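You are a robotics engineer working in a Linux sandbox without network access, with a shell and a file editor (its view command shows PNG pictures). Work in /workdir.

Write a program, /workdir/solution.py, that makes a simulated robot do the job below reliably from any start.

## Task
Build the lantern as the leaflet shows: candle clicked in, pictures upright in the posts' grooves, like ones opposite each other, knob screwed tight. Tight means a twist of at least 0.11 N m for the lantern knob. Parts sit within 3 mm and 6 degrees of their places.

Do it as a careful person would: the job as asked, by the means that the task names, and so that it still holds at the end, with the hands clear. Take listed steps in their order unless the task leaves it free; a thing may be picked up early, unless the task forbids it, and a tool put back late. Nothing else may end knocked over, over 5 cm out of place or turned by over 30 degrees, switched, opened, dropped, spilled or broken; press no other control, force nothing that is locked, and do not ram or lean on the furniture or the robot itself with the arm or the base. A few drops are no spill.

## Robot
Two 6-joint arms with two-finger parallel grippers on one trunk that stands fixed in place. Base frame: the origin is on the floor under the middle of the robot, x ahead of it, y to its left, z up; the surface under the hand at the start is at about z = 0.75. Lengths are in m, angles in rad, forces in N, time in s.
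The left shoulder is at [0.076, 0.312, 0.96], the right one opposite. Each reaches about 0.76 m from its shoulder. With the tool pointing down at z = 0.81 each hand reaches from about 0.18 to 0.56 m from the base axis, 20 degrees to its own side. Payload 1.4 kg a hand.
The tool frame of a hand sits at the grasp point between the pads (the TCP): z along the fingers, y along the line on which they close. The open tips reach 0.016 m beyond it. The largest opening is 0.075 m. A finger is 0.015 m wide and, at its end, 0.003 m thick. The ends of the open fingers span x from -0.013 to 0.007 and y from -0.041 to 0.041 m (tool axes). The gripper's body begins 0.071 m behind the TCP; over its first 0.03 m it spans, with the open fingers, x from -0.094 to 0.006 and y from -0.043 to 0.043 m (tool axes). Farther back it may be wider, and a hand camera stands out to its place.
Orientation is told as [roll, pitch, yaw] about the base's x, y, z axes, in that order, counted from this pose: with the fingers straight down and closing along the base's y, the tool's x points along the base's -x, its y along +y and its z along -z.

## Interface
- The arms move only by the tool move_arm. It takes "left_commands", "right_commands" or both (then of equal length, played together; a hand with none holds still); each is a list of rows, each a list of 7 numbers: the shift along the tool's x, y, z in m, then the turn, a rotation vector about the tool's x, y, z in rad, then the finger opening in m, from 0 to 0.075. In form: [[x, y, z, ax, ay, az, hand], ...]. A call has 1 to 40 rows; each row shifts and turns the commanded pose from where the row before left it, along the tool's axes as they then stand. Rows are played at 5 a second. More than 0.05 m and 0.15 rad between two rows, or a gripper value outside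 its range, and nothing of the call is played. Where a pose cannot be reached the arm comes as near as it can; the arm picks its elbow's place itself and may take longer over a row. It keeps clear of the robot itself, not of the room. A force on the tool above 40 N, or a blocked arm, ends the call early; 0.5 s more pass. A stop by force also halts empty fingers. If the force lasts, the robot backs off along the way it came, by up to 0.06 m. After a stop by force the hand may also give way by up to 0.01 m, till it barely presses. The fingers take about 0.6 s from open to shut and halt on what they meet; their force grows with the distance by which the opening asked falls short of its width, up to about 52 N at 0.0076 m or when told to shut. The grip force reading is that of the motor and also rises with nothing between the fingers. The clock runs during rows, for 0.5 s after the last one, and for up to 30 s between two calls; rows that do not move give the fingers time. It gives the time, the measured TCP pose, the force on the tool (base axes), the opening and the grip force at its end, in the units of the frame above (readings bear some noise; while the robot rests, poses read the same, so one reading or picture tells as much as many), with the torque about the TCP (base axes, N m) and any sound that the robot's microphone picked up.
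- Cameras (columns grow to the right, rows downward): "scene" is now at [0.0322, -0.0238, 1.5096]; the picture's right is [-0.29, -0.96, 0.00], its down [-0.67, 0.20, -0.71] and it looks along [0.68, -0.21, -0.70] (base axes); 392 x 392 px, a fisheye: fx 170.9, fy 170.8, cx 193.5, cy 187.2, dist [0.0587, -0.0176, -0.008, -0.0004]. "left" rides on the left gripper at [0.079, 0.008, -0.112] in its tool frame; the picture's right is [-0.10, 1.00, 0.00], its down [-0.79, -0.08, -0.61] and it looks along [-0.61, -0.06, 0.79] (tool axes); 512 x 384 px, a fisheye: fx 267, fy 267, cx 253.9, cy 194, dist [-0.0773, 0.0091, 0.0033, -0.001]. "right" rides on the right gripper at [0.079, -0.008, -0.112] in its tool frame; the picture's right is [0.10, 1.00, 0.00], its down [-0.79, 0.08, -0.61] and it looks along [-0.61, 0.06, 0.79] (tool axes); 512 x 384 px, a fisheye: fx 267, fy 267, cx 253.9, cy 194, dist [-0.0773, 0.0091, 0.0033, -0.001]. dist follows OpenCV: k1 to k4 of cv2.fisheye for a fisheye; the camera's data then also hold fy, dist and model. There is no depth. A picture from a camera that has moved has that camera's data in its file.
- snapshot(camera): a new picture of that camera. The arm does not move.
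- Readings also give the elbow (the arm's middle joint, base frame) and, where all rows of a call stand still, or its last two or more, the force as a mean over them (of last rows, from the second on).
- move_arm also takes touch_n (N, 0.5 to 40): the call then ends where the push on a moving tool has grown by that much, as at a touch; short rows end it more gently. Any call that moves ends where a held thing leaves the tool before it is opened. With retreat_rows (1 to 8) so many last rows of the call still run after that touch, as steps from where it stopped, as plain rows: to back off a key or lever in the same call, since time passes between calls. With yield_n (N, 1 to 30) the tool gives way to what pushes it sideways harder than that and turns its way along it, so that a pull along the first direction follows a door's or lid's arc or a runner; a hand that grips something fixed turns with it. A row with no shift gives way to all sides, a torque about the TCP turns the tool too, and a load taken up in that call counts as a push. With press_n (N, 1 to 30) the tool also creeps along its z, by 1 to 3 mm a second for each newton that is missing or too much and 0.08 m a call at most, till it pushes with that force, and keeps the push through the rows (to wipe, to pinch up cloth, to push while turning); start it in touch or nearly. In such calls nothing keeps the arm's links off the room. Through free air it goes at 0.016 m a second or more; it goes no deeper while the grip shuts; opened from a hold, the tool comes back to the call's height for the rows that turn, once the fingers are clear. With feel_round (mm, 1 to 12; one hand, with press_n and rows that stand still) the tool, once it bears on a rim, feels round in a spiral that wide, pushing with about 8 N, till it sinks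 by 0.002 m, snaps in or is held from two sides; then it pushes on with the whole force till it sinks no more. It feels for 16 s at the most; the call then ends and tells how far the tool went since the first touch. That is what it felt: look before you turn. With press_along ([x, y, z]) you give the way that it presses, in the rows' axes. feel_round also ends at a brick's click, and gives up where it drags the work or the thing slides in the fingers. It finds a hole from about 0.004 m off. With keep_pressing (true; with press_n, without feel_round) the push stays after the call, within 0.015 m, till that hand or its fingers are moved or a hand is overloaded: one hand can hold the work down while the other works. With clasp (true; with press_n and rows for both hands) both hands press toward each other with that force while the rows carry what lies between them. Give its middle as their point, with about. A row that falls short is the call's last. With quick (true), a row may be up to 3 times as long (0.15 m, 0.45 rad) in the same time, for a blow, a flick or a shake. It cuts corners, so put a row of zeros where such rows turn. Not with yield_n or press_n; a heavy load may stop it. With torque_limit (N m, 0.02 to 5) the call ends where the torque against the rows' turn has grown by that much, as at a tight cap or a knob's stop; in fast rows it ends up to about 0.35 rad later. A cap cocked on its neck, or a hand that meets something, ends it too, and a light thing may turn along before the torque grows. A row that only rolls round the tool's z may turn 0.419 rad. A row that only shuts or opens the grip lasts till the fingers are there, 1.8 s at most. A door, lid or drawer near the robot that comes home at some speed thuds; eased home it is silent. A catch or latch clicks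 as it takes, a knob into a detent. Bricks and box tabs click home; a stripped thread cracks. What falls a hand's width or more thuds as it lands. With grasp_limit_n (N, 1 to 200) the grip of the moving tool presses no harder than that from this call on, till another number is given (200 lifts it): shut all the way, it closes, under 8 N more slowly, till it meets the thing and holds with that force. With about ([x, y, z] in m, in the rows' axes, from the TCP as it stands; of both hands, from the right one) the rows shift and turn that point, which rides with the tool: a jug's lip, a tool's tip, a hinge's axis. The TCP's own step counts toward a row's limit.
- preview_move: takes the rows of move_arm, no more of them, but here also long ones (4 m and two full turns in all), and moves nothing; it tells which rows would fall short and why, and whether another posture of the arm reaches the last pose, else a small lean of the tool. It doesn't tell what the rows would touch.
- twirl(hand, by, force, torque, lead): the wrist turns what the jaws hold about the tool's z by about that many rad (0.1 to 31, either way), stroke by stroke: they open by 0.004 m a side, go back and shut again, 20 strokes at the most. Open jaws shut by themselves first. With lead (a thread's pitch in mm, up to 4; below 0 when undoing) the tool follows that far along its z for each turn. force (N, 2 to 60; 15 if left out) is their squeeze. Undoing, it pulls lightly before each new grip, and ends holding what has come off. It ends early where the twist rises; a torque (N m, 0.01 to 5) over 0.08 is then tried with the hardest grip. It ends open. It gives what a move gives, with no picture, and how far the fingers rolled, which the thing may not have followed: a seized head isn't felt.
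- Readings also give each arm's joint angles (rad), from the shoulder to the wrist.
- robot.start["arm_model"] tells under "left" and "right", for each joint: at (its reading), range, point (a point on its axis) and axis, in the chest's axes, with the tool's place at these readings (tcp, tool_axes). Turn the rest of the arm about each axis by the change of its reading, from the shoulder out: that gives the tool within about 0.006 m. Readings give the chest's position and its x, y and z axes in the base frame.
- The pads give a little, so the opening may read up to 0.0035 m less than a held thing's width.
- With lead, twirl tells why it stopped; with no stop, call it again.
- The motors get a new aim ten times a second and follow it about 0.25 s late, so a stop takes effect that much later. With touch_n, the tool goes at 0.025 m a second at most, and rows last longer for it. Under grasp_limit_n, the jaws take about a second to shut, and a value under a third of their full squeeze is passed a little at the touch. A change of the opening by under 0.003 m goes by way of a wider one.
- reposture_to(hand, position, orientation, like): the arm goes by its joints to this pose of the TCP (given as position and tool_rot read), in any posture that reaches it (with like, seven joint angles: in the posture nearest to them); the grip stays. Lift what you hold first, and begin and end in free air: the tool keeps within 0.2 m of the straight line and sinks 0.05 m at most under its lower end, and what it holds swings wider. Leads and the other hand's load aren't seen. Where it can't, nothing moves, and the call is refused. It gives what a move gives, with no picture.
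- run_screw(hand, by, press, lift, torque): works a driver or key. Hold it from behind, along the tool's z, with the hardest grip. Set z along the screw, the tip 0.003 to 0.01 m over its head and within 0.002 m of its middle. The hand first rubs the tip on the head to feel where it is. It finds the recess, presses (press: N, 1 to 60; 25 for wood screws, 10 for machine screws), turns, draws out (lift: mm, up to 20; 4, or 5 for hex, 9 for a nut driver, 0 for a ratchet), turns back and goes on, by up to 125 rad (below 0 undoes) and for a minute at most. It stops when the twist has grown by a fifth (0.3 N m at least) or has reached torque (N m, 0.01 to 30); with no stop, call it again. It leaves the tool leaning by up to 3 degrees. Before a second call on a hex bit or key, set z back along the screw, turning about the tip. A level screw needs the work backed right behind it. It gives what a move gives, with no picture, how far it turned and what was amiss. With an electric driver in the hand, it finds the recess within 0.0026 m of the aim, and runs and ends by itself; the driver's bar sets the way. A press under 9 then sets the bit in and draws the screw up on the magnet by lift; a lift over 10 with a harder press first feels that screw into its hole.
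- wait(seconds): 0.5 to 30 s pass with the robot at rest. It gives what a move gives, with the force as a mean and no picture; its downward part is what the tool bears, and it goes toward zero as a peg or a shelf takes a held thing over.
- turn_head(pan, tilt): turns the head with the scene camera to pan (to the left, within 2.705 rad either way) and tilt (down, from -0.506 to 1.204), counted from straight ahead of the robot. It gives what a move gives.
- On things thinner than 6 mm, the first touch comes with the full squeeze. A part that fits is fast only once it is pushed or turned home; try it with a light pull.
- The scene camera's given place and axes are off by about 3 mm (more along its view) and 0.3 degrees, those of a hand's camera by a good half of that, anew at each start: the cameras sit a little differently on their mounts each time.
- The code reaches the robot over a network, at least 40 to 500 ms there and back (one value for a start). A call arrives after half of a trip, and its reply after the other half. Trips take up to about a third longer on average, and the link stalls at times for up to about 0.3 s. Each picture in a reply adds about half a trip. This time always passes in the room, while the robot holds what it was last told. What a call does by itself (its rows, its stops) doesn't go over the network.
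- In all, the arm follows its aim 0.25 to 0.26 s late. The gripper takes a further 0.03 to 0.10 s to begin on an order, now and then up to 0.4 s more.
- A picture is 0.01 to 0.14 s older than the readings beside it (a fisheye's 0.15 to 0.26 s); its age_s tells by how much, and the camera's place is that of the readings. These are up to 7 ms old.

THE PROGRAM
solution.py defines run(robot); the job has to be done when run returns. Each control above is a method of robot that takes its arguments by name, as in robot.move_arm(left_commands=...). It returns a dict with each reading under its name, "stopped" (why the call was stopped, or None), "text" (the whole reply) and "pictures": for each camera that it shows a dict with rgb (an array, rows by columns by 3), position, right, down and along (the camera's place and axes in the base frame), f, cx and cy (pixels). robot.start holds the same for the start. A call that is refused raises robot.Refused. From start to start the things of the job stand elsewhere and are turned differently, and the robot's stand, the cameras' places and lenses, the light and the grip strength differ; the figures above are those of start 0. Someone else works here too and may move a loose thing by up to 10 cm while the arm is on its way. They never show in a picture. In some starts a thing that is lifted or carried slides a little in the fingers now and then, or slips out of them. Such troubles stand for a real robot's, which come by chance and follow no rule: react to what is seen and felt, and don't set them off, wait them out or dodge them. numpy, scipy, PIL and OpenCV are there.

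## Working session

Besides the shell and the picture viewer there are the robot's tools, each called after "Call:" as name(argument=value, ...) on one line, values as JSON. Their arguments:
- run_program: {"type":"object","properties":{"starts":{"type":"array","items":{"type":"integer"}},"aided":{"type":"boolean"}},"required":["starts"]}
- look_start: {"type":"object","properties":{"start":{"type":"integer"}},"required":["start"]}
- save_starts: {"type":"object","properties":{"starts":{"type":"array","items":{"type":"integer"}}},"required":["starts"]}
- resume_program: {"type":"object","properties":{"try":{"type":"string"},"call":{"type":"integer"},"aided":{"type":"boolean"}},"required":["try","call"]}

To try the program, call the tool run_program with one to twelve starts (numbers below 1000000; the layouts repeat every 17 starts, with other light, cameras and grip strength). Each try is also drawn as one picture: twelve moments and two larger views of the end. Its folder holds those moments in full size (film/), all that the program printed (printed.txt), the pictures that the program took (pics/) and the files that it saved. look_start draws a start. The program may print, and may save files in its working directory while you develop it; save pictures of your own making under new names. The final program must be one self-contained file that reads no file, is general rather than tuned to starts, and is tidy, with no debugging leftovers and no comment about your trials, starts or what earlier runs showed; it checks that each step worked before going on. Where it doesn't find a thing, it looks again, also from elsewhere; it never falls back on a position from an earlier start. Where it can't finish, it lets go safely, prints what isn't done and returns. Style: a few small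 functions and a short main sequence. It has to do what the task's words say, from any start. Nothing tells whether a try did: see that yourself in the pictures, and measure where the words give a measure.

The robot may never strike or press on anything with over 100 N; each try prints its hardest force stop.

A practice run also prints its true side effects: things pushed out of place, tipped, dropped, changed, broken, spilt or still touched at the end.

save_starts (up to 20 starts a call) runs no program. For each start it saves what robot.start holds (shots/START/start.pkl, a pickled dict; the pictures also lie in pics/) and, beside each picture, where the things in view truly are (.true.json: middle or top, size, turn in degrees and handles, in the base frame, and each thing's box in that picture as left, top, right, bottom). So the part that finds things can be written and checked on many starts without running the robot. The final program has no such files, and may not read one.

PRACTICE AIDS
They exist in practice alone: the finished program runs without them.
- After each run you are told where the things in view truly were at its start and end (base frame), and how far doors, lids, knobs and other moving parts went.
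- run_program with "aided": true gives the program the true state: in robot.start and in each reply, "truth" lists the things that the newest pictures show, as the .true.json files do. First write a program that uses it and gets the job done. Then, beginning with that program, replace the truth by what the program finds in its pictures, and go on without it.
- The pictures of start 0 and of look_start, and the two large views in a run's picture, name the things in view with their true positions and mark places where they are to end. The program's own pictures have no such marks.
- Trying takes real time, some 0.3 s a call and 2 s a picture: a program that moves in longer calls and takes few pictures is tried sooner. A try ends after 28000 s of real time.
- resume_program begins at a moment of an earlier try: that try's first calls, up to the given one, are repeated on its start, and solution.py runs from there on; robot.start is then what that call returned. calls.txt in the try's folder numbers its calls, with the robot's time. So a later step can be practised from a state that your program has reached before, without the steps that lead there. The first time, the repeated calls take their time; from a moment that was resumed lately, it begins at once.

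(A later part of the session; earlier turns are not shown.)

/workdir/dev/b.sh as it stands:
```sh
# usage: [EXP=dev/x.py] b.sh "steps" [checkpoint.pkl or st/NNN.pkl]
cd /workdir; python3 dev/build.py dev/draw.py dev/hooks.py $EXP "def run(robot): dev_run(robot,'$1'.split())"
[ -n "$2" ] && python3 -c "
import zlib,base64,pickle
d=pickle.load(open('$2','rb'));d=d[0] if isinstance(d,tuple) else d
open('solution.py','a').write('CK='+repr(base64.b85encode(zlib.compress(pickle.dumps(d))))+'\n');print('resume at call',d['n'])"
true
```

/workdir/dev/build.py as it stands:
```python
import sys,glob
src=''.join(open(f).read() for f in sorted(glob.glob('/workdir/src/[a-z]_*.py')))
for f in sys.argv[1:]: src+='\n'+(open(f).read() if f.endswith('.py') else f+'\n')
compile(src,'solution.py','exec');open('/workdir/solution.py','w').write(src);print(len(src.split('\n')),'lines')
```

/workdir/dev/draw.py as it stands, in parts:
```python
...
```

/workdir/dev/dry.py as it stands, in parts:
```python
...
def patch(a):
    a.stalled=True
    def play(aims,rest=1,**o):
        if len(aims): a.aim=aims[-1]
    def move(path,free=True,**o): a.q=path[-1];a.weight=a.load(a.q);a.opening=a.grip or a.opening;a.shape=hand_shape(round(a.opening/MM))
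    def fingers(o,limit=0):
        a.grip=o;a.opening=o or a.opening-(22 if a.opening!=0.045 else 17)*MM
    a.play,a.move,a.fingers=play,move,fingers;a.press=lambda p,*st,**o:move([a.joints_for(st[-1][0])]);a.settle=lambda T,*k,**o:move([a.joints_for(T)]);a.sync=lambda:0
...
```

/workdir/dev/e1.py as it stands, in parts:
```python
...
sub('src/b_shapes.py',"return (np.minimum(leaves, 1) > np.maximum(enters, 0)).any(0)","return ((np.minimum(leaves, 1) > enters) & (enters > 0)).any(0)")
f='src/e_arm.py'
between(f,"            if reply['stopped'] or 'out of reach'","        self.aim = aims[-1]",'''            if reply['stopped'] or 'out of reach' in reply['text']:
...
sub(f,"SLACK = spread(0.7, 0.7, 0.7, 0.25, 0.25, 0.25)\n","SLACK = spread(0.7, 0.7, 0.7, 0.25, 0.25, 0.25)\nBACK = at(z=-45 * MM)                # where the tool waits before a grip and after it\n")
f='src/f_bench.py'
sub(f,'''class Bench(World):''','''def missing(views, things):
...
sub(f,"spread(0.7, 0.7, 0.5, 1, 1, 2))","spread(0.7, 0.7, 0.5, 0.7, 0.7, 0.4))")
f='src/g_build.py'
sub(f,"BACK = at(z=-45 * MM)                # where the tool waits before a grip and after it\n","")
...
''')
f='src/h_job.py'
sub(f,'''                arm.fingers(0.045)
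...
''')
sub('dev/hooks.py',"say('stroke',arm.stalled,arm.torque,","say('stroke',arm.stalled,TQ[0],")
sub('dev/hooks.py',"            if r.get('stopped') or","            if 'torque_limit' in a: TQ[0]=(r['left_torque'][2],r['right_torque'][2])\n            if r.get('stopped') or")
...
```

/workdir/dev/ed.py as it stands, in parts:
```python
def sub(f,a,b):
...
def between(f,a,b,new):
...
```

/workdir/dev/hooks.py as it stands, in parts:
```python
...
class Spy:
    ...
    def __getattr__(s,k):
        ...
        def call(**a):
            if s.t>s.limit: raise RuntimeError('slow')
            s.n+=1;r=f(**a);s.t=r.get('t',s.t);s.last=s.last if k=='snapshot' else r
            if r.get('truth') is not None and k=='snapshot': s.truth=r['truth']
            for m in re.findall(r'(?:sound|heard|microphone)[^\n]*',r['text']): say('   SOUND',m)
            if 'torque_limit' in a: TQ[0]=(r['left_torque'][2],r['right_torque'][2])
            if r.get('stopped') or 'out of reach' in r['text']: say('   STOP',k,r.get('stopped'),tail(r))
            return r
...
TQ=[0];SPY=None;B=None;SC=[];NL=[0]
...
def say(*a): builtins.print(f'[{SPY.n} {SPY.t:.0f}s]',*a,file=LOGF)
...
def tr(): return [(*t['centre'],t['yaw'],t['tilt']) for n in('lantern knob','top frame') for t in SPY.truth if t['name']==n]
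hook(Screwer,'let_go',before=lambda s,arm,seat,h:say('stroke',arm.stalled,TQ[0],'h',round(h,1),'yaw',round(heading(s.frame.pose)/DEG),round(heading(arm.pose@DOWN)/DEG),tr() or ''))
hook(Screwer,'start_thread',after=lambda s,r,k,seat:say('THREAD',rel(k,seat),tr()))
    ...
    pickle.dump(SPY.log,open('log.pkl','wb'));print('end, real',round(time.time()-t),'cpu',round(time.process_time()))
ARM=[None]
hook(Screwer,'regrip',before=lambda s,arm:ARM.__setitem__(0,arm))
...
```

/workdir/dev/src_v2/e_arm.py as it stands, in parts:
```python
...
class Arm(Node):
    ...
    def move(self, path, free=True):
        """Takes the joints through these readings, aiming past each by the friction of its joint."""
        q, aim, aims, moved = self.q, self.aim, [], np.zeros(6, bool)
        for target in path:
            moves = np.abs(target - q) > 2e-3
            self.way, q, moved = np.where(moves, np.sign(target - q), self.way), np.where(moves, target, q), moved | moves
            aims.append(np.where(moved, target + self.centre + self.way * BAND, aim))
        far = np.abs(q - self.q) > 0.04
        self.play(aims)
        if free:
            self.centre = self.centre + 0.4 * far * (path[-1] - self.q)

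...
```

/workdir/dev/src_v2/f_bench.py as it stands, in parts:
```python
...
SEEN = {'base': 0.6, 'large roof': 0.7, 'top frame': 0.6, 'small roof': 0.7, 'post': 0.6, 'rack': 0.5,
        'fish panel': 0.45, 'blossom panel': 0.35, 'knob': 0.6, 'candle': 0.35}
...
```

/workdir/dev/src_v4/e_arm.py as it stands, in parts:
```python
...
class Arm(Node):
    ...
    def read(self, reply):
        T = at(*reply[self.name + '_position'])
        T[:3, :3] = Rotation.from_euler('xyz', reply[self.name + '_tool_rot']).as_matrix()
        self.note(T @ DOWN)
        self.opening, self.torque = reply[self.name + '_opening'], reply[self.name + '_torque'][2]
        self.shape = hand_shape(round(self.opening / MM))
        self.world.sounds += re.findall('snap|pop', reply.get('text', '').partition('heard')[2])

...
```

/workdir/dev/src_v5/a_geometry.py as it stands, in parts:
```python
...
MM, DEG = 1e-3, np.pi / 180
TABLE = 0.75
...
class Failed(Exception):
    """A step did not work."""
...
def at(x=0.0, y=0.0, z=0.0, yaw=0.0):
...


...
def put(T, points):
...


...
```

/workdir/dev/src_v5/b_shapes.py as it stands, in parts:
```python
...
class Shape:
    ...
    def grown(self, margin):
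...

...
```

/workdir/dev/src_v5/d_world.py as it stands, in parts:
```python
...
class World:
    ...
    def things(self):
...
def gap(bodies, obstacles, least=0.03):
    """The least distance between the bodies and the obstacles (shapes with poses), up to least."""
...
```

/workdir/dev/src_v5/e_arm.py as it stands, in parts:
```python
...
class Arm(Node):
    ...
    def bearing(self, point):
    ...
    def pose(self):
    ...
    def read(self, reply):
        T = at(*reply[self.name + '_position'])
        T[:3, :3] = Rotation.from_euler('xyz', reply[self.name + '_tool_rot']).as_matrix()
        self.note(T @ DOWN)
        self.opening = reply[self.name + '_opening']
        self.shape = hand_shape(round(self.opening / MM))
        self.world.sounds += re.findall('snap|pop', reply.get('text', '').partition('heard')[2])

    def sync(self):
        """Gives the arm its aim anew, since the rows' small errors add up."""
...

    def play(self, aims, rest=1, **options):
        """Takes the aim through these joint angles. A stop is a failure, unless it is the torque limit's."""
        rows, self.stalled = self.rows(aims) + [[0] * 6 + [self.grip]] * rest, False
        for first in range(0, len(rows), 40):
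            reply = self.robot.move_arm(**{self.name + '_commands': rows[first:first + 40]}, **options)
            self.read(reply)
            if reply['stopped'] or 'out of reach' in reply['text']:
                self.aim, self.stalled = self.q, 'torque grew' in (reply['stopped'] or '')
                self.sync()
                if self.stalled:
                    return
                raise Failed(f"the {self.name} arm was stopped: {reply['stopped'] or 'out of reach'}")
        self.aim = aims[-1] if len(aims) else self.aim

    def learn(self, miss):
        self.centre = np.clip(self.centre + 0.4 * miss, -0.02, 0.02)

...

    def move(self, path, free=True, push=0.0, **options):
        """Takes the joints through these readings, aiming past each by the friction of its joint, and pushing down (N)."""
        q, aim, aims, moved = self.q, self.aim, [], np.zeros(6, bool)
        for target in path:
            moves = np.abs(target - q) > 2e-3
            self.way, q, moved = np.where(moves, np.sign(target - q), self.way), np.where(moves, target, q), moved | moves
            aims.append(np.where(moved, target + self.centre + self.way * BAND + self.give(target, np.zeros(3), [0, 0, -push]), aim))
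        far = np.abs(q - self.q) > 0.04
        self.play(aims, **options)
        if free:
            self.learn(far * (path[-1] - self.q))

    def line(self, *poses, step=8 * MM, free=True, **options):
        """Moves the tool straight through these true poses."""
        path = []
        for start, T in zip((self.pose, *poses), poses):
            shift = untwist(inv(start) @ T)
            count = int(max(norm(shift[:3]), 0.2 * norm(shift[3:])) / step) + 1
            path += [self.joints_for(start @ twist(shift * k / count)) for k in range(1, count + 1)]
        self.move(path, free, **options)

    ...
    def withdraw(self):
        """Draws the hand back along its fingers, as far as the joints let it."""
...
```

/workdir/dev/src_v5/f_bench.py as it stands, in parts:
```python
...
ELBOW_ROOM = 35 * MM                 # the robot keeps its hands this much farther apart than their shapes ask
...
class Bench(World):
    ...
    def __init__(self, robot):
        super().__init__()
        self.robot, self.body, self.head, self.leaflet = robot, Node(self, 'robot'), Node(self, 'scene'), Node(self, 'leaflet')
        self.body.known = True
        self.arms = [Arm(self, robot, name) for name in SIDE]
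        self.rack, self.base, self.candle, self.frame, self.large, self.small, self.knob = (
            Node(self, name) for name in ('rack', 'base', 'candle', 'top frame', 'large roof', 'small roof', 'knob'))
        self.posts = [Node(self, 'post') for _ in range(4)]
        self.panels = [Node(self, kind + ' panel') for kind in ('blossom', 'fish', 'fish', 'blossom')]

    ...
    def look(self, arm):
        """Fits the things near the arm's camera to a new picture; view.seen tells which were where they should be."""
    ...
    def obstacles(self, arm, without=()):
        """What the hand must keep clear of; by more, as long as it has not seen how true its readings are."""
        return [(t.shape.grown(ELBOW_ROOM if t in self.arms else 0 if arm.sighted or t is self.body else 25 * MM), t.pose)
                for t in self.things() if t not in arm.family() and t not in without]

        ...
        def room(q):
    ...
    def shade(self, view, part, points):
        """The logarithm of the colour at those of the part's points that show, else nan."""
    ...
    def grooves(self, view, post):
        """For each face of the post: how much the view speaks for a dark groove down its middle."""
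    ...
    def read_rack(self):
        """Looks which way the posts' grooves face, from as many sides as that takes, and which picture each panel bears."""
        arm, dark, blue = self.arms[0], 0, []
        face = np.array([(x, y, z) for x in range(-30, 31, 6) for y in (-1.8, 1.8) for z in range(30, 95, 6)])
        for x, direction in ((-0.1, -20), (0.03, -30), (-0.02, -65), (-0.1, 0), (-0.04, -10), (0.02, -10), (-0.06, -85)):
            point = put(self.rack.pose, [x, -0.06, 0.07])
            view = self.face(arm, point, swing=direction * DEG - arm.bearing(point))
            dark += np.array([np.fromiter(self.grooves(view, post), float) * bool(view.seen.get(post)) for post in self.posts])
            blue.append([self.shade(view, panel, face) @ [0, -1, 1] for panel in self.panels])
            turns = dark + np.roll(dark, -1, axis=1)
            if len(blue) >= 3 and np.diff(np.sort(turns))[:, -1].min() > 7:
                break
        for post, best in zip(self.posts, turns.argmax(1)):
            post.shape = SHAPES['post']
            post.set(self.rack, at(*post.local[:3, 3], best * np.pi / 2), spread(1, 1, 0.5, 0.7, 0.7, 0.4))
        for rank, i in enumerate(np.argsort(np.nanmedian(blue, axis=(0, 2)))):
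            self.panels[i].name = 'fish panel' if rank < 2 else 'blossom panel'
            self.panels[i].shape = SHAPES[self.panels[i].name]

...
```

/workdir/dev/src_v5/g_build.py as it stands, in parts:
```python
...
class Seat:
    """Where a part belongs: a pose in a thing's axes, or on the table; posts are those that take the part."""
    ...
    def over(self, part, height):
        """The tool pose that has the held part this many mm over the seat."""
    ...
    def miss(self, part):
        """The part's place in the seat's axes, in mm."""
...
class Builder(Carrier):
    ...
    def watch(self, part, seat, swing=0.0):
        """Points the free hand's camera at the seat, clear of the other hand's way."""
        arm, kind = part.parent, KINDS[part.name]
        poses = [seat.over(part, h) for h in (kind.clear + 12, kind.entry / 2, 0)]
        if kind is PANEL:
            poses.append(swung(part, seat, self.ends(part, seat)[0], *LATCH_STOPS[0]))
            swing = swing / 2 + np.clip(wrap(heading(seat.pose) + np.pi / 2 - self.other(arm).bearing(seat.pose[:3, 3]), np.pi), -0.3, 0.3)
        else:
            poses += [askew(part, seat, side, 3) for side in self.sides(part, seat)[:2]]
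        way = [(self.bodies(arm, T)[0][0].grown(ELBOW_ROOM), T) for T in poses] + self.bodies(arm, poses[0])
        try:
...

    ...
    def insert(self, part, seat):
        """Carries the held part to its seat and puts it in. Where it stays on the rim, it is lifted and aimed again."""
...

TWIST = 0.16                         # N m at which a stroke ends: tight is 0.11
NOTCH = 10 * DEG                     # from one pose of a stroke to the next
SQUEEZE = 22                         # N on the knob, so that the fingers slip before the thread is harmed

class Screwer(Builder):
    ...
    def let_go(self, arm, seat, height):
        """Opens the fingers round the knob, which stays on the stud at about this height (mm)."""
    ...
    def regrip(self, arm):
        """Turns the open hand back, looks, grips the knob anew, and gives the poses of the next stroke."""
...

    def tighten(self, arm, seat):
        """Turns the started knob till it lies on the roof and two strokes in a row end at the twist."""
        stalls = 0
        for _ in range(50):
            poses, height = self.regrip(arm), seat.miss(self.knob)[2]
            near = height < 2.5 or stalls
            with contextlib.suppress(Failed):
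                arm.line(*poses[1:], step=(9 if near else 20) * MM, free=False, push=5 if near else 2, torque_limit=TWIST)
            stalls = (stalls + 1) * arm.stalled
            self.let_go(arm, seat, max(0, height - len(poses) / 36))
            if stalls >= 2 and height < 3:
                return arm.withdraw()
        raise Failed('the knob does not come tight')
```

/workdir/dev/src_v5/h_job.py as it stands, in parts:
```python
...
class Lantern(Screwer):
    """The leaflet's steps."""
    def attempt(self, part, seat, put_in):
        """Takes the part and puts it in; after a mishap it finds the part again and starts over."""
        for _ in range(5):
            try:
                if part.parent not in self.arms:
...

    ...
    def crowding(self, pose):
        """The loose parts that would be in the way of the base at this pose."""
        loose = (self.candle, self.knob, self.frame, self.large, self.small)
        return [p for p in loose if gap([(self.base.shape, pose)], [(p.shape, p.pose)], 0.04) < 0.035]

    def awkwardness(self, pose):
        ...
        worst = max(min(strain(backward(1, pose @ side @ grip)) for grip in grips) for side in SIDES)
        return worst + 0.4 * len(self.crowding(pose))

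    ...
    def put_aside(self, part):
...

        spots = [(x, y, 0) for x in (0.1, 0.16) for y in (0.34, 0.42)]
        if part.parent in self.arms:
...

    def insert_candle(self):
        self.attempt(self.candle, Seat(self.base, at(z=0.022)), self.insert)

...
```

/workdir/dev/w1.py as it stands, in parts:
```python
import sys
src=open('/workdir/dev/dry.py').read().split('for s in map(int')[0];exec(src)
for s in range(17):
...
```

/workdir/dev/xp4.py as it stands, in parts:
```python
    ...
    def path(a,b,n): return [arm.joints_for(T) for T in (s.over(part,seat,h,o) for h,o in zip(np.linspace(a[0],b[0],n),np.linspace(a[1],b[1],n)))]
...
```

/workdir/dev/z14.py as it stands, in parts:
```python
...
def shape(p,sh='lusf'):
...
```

View /workdir/start0/pics/000_scene.png

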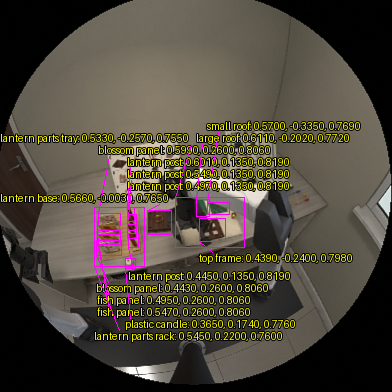

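```bash
cd /workdir; cat > dev/e5.py <<'E'
import sys;sys.path.insert(0,'dev')
from ed import *
# 1 knob
sub('src/e_arm.py',"        self.opening = reply[self.name + '_opening']\n","        self.opening, self.torque = reply[self.name + '_opening'], reply[self.name + '_torque'][2]\n")
between('src/e_arm.py','    def play(self','    def learn(','''    def play(self, aims, rest=1, **options):
        """Takes the aim through these joint angles. A stop is a failure; if it is for the other arm, that is given more room."""
        rows = self.rows(aims) + [[0] * 6 + [self.grip]] * rest
        for first in range(0, len(rows), 40):
            reply = self.robot.move_arm(**{self.name + '_commands': rows[first:first + 40]}, **options)
            self.read(reply)
            if reply['stopped'] or 'out of reach' in reply['text']:
                self.world.elbow_room += 20 * MM * ('other arm' in reply['text'])
                self.aim = self.q
                self.sync()
                raise Failed(f"the {self.name} arm was stopped: {reply['stopped'] or 'out of reach'}")
        self.aim = aims[-1] if len(aims) else self.aim

''')
sub('src/e_arm.py',"def move(self, path, free=True, push=0.0, **options):","def move(self, path, free=True, push=0.0):")
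sub('src/e_arm.py',"        self.play(aims, **options)\n","        self.play(aims)\n")
sub('src/e_arm.py',"def line(self, *poses, step=8 * MM, free=True, **options):","def line(self, *poses, step=8 * MM, free=True, push=0.0):")
sub('src/e_arm.py',"self.move(path, free, **options)","self.move(path, free, push)")
sub('src/g_build.py',"TWIST = 0.16                         # N m at which a stroke ends: tight is 0.11","TWIST = 0.2                          # N m that count as tight: 0.11, and the joints' friction on top")
sub('src/g_build.py',"SQUEEZE = 22 ","SQUEEZE = 26 ")
between('src/g_build.py','    def tighten(',None,'''    def tighten(self, arm, seat):
        """Turns the started knob till it lies on the roof and two strokes have ended with the full twist on it."""
        tight = 0
        for _ in range(50):
            poses, height = self.regrip(arm), seat.miss(self.knob)[2]
            with contextlib.suppress(Failed):
                arm.line(*poses[1:], step=(12 if height < 2.5 else 20) * MM, free=False, push=6 if height < 2.5 else 2)
                tight += arm.torque >= TWIST and height < 3
            self.let_go(arm, seat, max(0, height - len(poses) / 36))
            if tight == 2:
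                return arm.withdraw()
        raise Failed('the knob does not come tight')
''')
# 5 elbow room
sub('src/f_bench.py',"        self.body.known = True\n","        self.body.known, self.elbow_room = True, ELBOW_ROOM\n")
sub('src/f_bench.py',"t.shape.grown(ELBOW_ROOM if","t.shape.grown(self.elbow_room if")
sub('src/g_build.py',".grown(ELBOW_ROOM), T)",".grown(self.elbow_room), T)")
sub('src/h_job.py','''starts over."""
        for _ in range(5):''','''starts over."""
        self.elbow_room = ELBOW_ROOM
        for _ in range(5):''')
# 2 rack
between('src/f_bench.py','        arm, dark, blue = self.arms[0], 0, []','        for post, best in zip','''        arm, dark, blue, points = self.arms[0], 0, [], [put(self.rack.pose, [x, -0.06, 0.07]) for x in (-0.1, 0.03, -0.02)]
        face = np.array([(x, y, z) for x in range(-30, 31, 6) for y in (-1.8, 1.8) for z in range(30, 95, 6)])
        for k, direction in enumerate((-20, -30, -65, 0, -90, -20, -140, 20, -60, -120)):
            view = self.face(arm, points[k], swing=direction * DEG - arm.bearing(points[k]))
            dark += np.array([np.fromiter(self.grooves(view, post), float) * bool(view.seen.get(post)) for post in self.posts])
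            blue.append([self.shade(view, panel, face) @ [0, -1, 1] for panel in self.panels])
            turns = dark + np.roll(dark, -1, axis=1)
            lead = np.diff(np.sort(turns))[:, -1]
            if k >= 2:
                if lead.min() > 7:
                    break
                points.append(put(self.posts[lead.argmin()].pose, [0, 0, 0.065]))
''')
# 3, 4
sub('src/h_job.py',"loose = (self.candle, self.knob, self.frame, self.large, self.small)","loose = (self.large, self.frame, self.small, self.candle, self.knob)")
sub('src/h_job.py',"        return worst + 0.4 * len(self.crowding(pose))","        return worst + 12 * max(0, norm(pose[:2, 3] - [0.06, -0.3]) - 0.42) + sum(0.4 if p is self.candle else 0.6 for p in self.crowding(pose))")
between('src/h_job.py',"        spots = [(x, y, 0) for x in (0.1, 0.16)","    def insert_candle",'''        spots = itertools.product((0.09, 0.16, 0.23, 0.3), (0.26, 0.34, 0.42), [0])
        if part.parent in self.arms:
            spots = itertools.product((0.1, 0.16, 0.22), np.arange(-0.7, 0.45, 0.08), np.arange(0, 6.2, 0.5))
        obstacles = [(t.shape, t.pose) for t in self.things() if t.name in SEEN and t is not part]
        places = [at(self.edge + x, self.rack.pose[1, 3] + y, TABLE, yaw) for x, y, yaw in spots]
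        places = [T for T in places if gap([(part.shape, T)], obstacles, 0.04) >= 0.04]
        if not places:
            raise Failed(f'there is no room for the {part.name}')
        self.attempt(part, Seat(None, min(places, key=effort)), self.set_down)

''')
# dev
sub('dev/hooks.py',"            if 'torque_limit' in a: TQ[0]=(r['left_torque'][2],r['right_torque'][2])\n","")
sub('dev/hooks.py',"say('stroke',arm.stalled,TQ[0],","say('stroke',arm.name,arm.torque,")
between('dev/hooks.py',"ARM=[None]",None,'''def done(s):
    s.look(s.arms[1]);say('DONE',[(t['name'][-6:],t['centre'],t['yaw'],t['tilt']) for t in SPY.truth if t['centre'][2]>0.79 and t['centre'][1]>-0.45])
Lantern.done=done
''')
sub('dev/dry.py',"    a.stalled=True\n","    a.torque=0.3\n")
sub('dev/dry.py',"def move(path,free=True,**o)","def move(path,free=True,push=0)")
E
python3 dev/e5.py && python3 dev/build.py && cat dev/core.py | head -20; (python3 dev/dry.py 0 1 2 3 4 5 6 7 8 > /tmp/d1.txt 2>&1 & python3 dev/dry.py 9 10 11 12 13 14 15 16 > /tmp/d2.txt 2>&1; wait); cat /tmp/d1.txt /tmp/d2.txt | sed -E 's/ (post|bloss|fish ):[^ ]* t[0-9]+ [^ ]*//g' | cut -c1-330
```

```text
1592 lines
import os;os.environ['OMP_NUM_THREADS']=os.environ['OPENBLAS_NUM_THREADS']='1'
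import cv2;cv2.setNumThreads(1)
import pickle,glob,time,sys
for _f in sorted(glob.glob('/workdir/src/[a-z]_*.py')): exec(compile(open(_f).read(),_f,'exec'))
exec(compile(open('/workdir/dev/draw.py').read(),'draw.py','exec'))
0: base:r1.6 t30 36>45 @ [ 0.41 -0.01] 0 1.4 candl:l1.4 t20 -29>-45/31 top f:r1.4 t30 -3>0/28 large:r1.8 t35 -4>0/34 small:r1.6 t35 -3>0/34 knob:r1.4 t30 -19>30 first 120t30/28 then 140t25 [22s 157]
1: base:r1.1 t20 64>65 @ [0.28 0.01] -10 0.5 candl:l1.5 t20 -90>-55/31 top f:r1.4 t20 13>80/31 large:r1.3 t25 0>80/34 small:r1.3 t25 0>80/34 knob:r1.6 t30 -86>80 first 150t30/31 then 150t5 [25s 157]
2: base:r1.2 t20 12>65 @ [ 0.31 -0.11] -10 1.2 candl:r1.4 t30 20>50/31 top f:r1.3 t25 10>80/31 large:r1.4 t30 0>80/31 small:r1.4 t30 0>80/31 knob:r1.7 t20 -64>35 first 150t20/31 then 150t0 [25s 157]
3: base:r1.1 t20 19>35 @ [ 0.36 -0.07] -10 1.0 candl:l1.5 t30 -59>-40/31 top f:r1.3 t25 1>80/31 large:r1.4 t30 1>80/31 small:r1.5 t30 1>80/31 knob:r1.3 t30 -31>50 first 150t30/28 then 150t0 [25s 157]
4: candl:l2.6 t30 -46>45 base:r1.1 t30 35>40 @ [0.34 0.01] 10 0.7 candl:l1.3 t30 45>-50/31 top f:r1.5 t25 89>10/31 large:r1.4 t30 -1>10/31 small:r1.4 t30 -11>10/31 knob:r2.1 t30 100>40 first 140t30/28 then 150t15 [40s 162]
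5: base:r1.2 t20 18>55 @ [ 0.28 -0.14] -20 1.2 candl:l4.1 t50 -100>-65/28 top f:r1.6 t15 0>70/31 large:r1.3 t25 0>70/31 small:r1.3 t25 0>70/31 knob:r1.5 t30 -14>40 first 150t30/28 then 150t0 [30s 157]
6: candl:l2.9 t30 -47>30 base:r1.5 t30 28>15 @ [ 0.38 -0.06] 0 1.1 candl:l1.3 t30 30>-45/31 top f:r1.3 t25 1>0/31 large:r1.4 t30 1>0/31 small:r1.5 t30 1>0/31 knob:r1.3 t30 -19>30 first 140t30/28 then 150t5 [36s 162]
7: base:l1.1 t30 -65>-60 @ [ 0.31 -0.05] 0 0.8 candl:l2.2 t10 -131>-60/34 top f:r1.3 t25 0>0/31 large:r2.2 t25 106>0/31 small:r1.4 t30 0>0/31 knob:r3.1 t50 0>45 first 140t50/25 then 150t0 [28s 157]
8: base:l1.1 t30 -40>-45 @ [ 0.41 -0.  ] 0 1.3 candl:l1.9 t40 -5>-30/28 top f:r1.4 t30 -2>0/28 large:r1.7 t35 -2>0/34 small:r1.7 t35 -2>0/34 knob:r1.4 t30 -13>30 first 120t30/28 then 140t25 [23s 157]
9: top f:l2.6 t25 -30>0 base:r1.5 t30 23>75 @ [ 0.36 -0.01] 0 0.6 candl:l1.4 t20 -59>-45/31 top f:l1.4 t30 0>-90/34 large:r1.6 t30 0>0/31 small:r1.5 t30 0>0/31 knob:r1.4 t30 23>30 first 140t30/31 then 150t15 [30s 162]
10: knob:l2.7 t30 -30>30 base:r1.9 t40 33>45 @ [0.38 0.01] 0 0.9 candl:l1.4 t20 -65>-45/31 top f:r1.4 t30 2>0/31 large:r1.6 t30 4>0/31 small:r1.6 t30 4>0/31 knob:l1.3 t30 30>-30 first 140t30/31 then 140t10 [38s 162]
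11: base:l1.4 t30 -25>-45 @ [0.38 0.  ] 0 0.8 candl:l1.5 t30 -1>-30/31 top f:r1.4 t25 8>0/31 large:r1.6 t30 8>0/31 small:r1.6 t30 27>0/31 knob:r1.4 t30 -13>30 first 140t30/28 then 140t15 [23s 157]
12: base:r1.1 t20 10>65 @ [ 0.31 -0.06] -10 0.6 candl:r1.4 t30 30>50/31 top f:r1.3 t25 -5>80/31 large:r1.3 t30 -5>80/31 small:r1.3 t25 -12>80/31 knob:r1.4 t30 -16>50 first 150t30/28 then 150t0 [26s 157]
13: base:l1.1 t30 -34>-70 @ [ 0.32 -0.04] -10 0.6 candl:r1.6 t30 26>50/31 top f:r1.3 t25 7>80/34 large:r1.3 t30 7>80/31 small:r1.3 t30 7>80/31 knob:r1.7 t30 77>50 first 150t30/28 then 150t0 [27s 157]
14: base:l1.2 t30 -38>-70 @ [ 0.31 -0.07] -10 0.6 candl:l2.3 t30 -9>-55/31 top f:r1.3 t25 0>80/31 large:r1.3 t30 0>80/31 small:r1.4 t30 0>80/31 knob:r1.3 t30 -17>50 first 150t30/28 then 150t0 [29s 157]
15: base:r1.2 t20 12>85 @ [ 0.28 -0.09] -20 0.7 candl:l2.0 t10 -4>-65/34 top f:r1.4 t20 1>70/34 large:r1.2 t25 1>70/31 small:r1.3 t25 9>70/31 knob:r1.9 t20 83>40 first 150t20/34 then 150t0 [28s 157]
16: base:r1.2 t30 9>80 @ [ 0.31 -0.07] -10 0.6 candl:l2.2 t30 -86>-55/31 top f:r1.3 t25 5>80/31 large:r1.3 t25 3>80/31 small:r1.3 t30 3>80/31 knob:r1.3 t30 -25>50 first 150t30/28 then 150t0 [30s 157]
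```

```bash
cd /workdir; grep -n "stalled\|torque_limit" src/*.py dev/hooks.py; sh dev/b.sh "survey place_base insert_candle insert_posts insert_panels put_on_top screw_knob clear_hands"
```

```text
1699 lines
```

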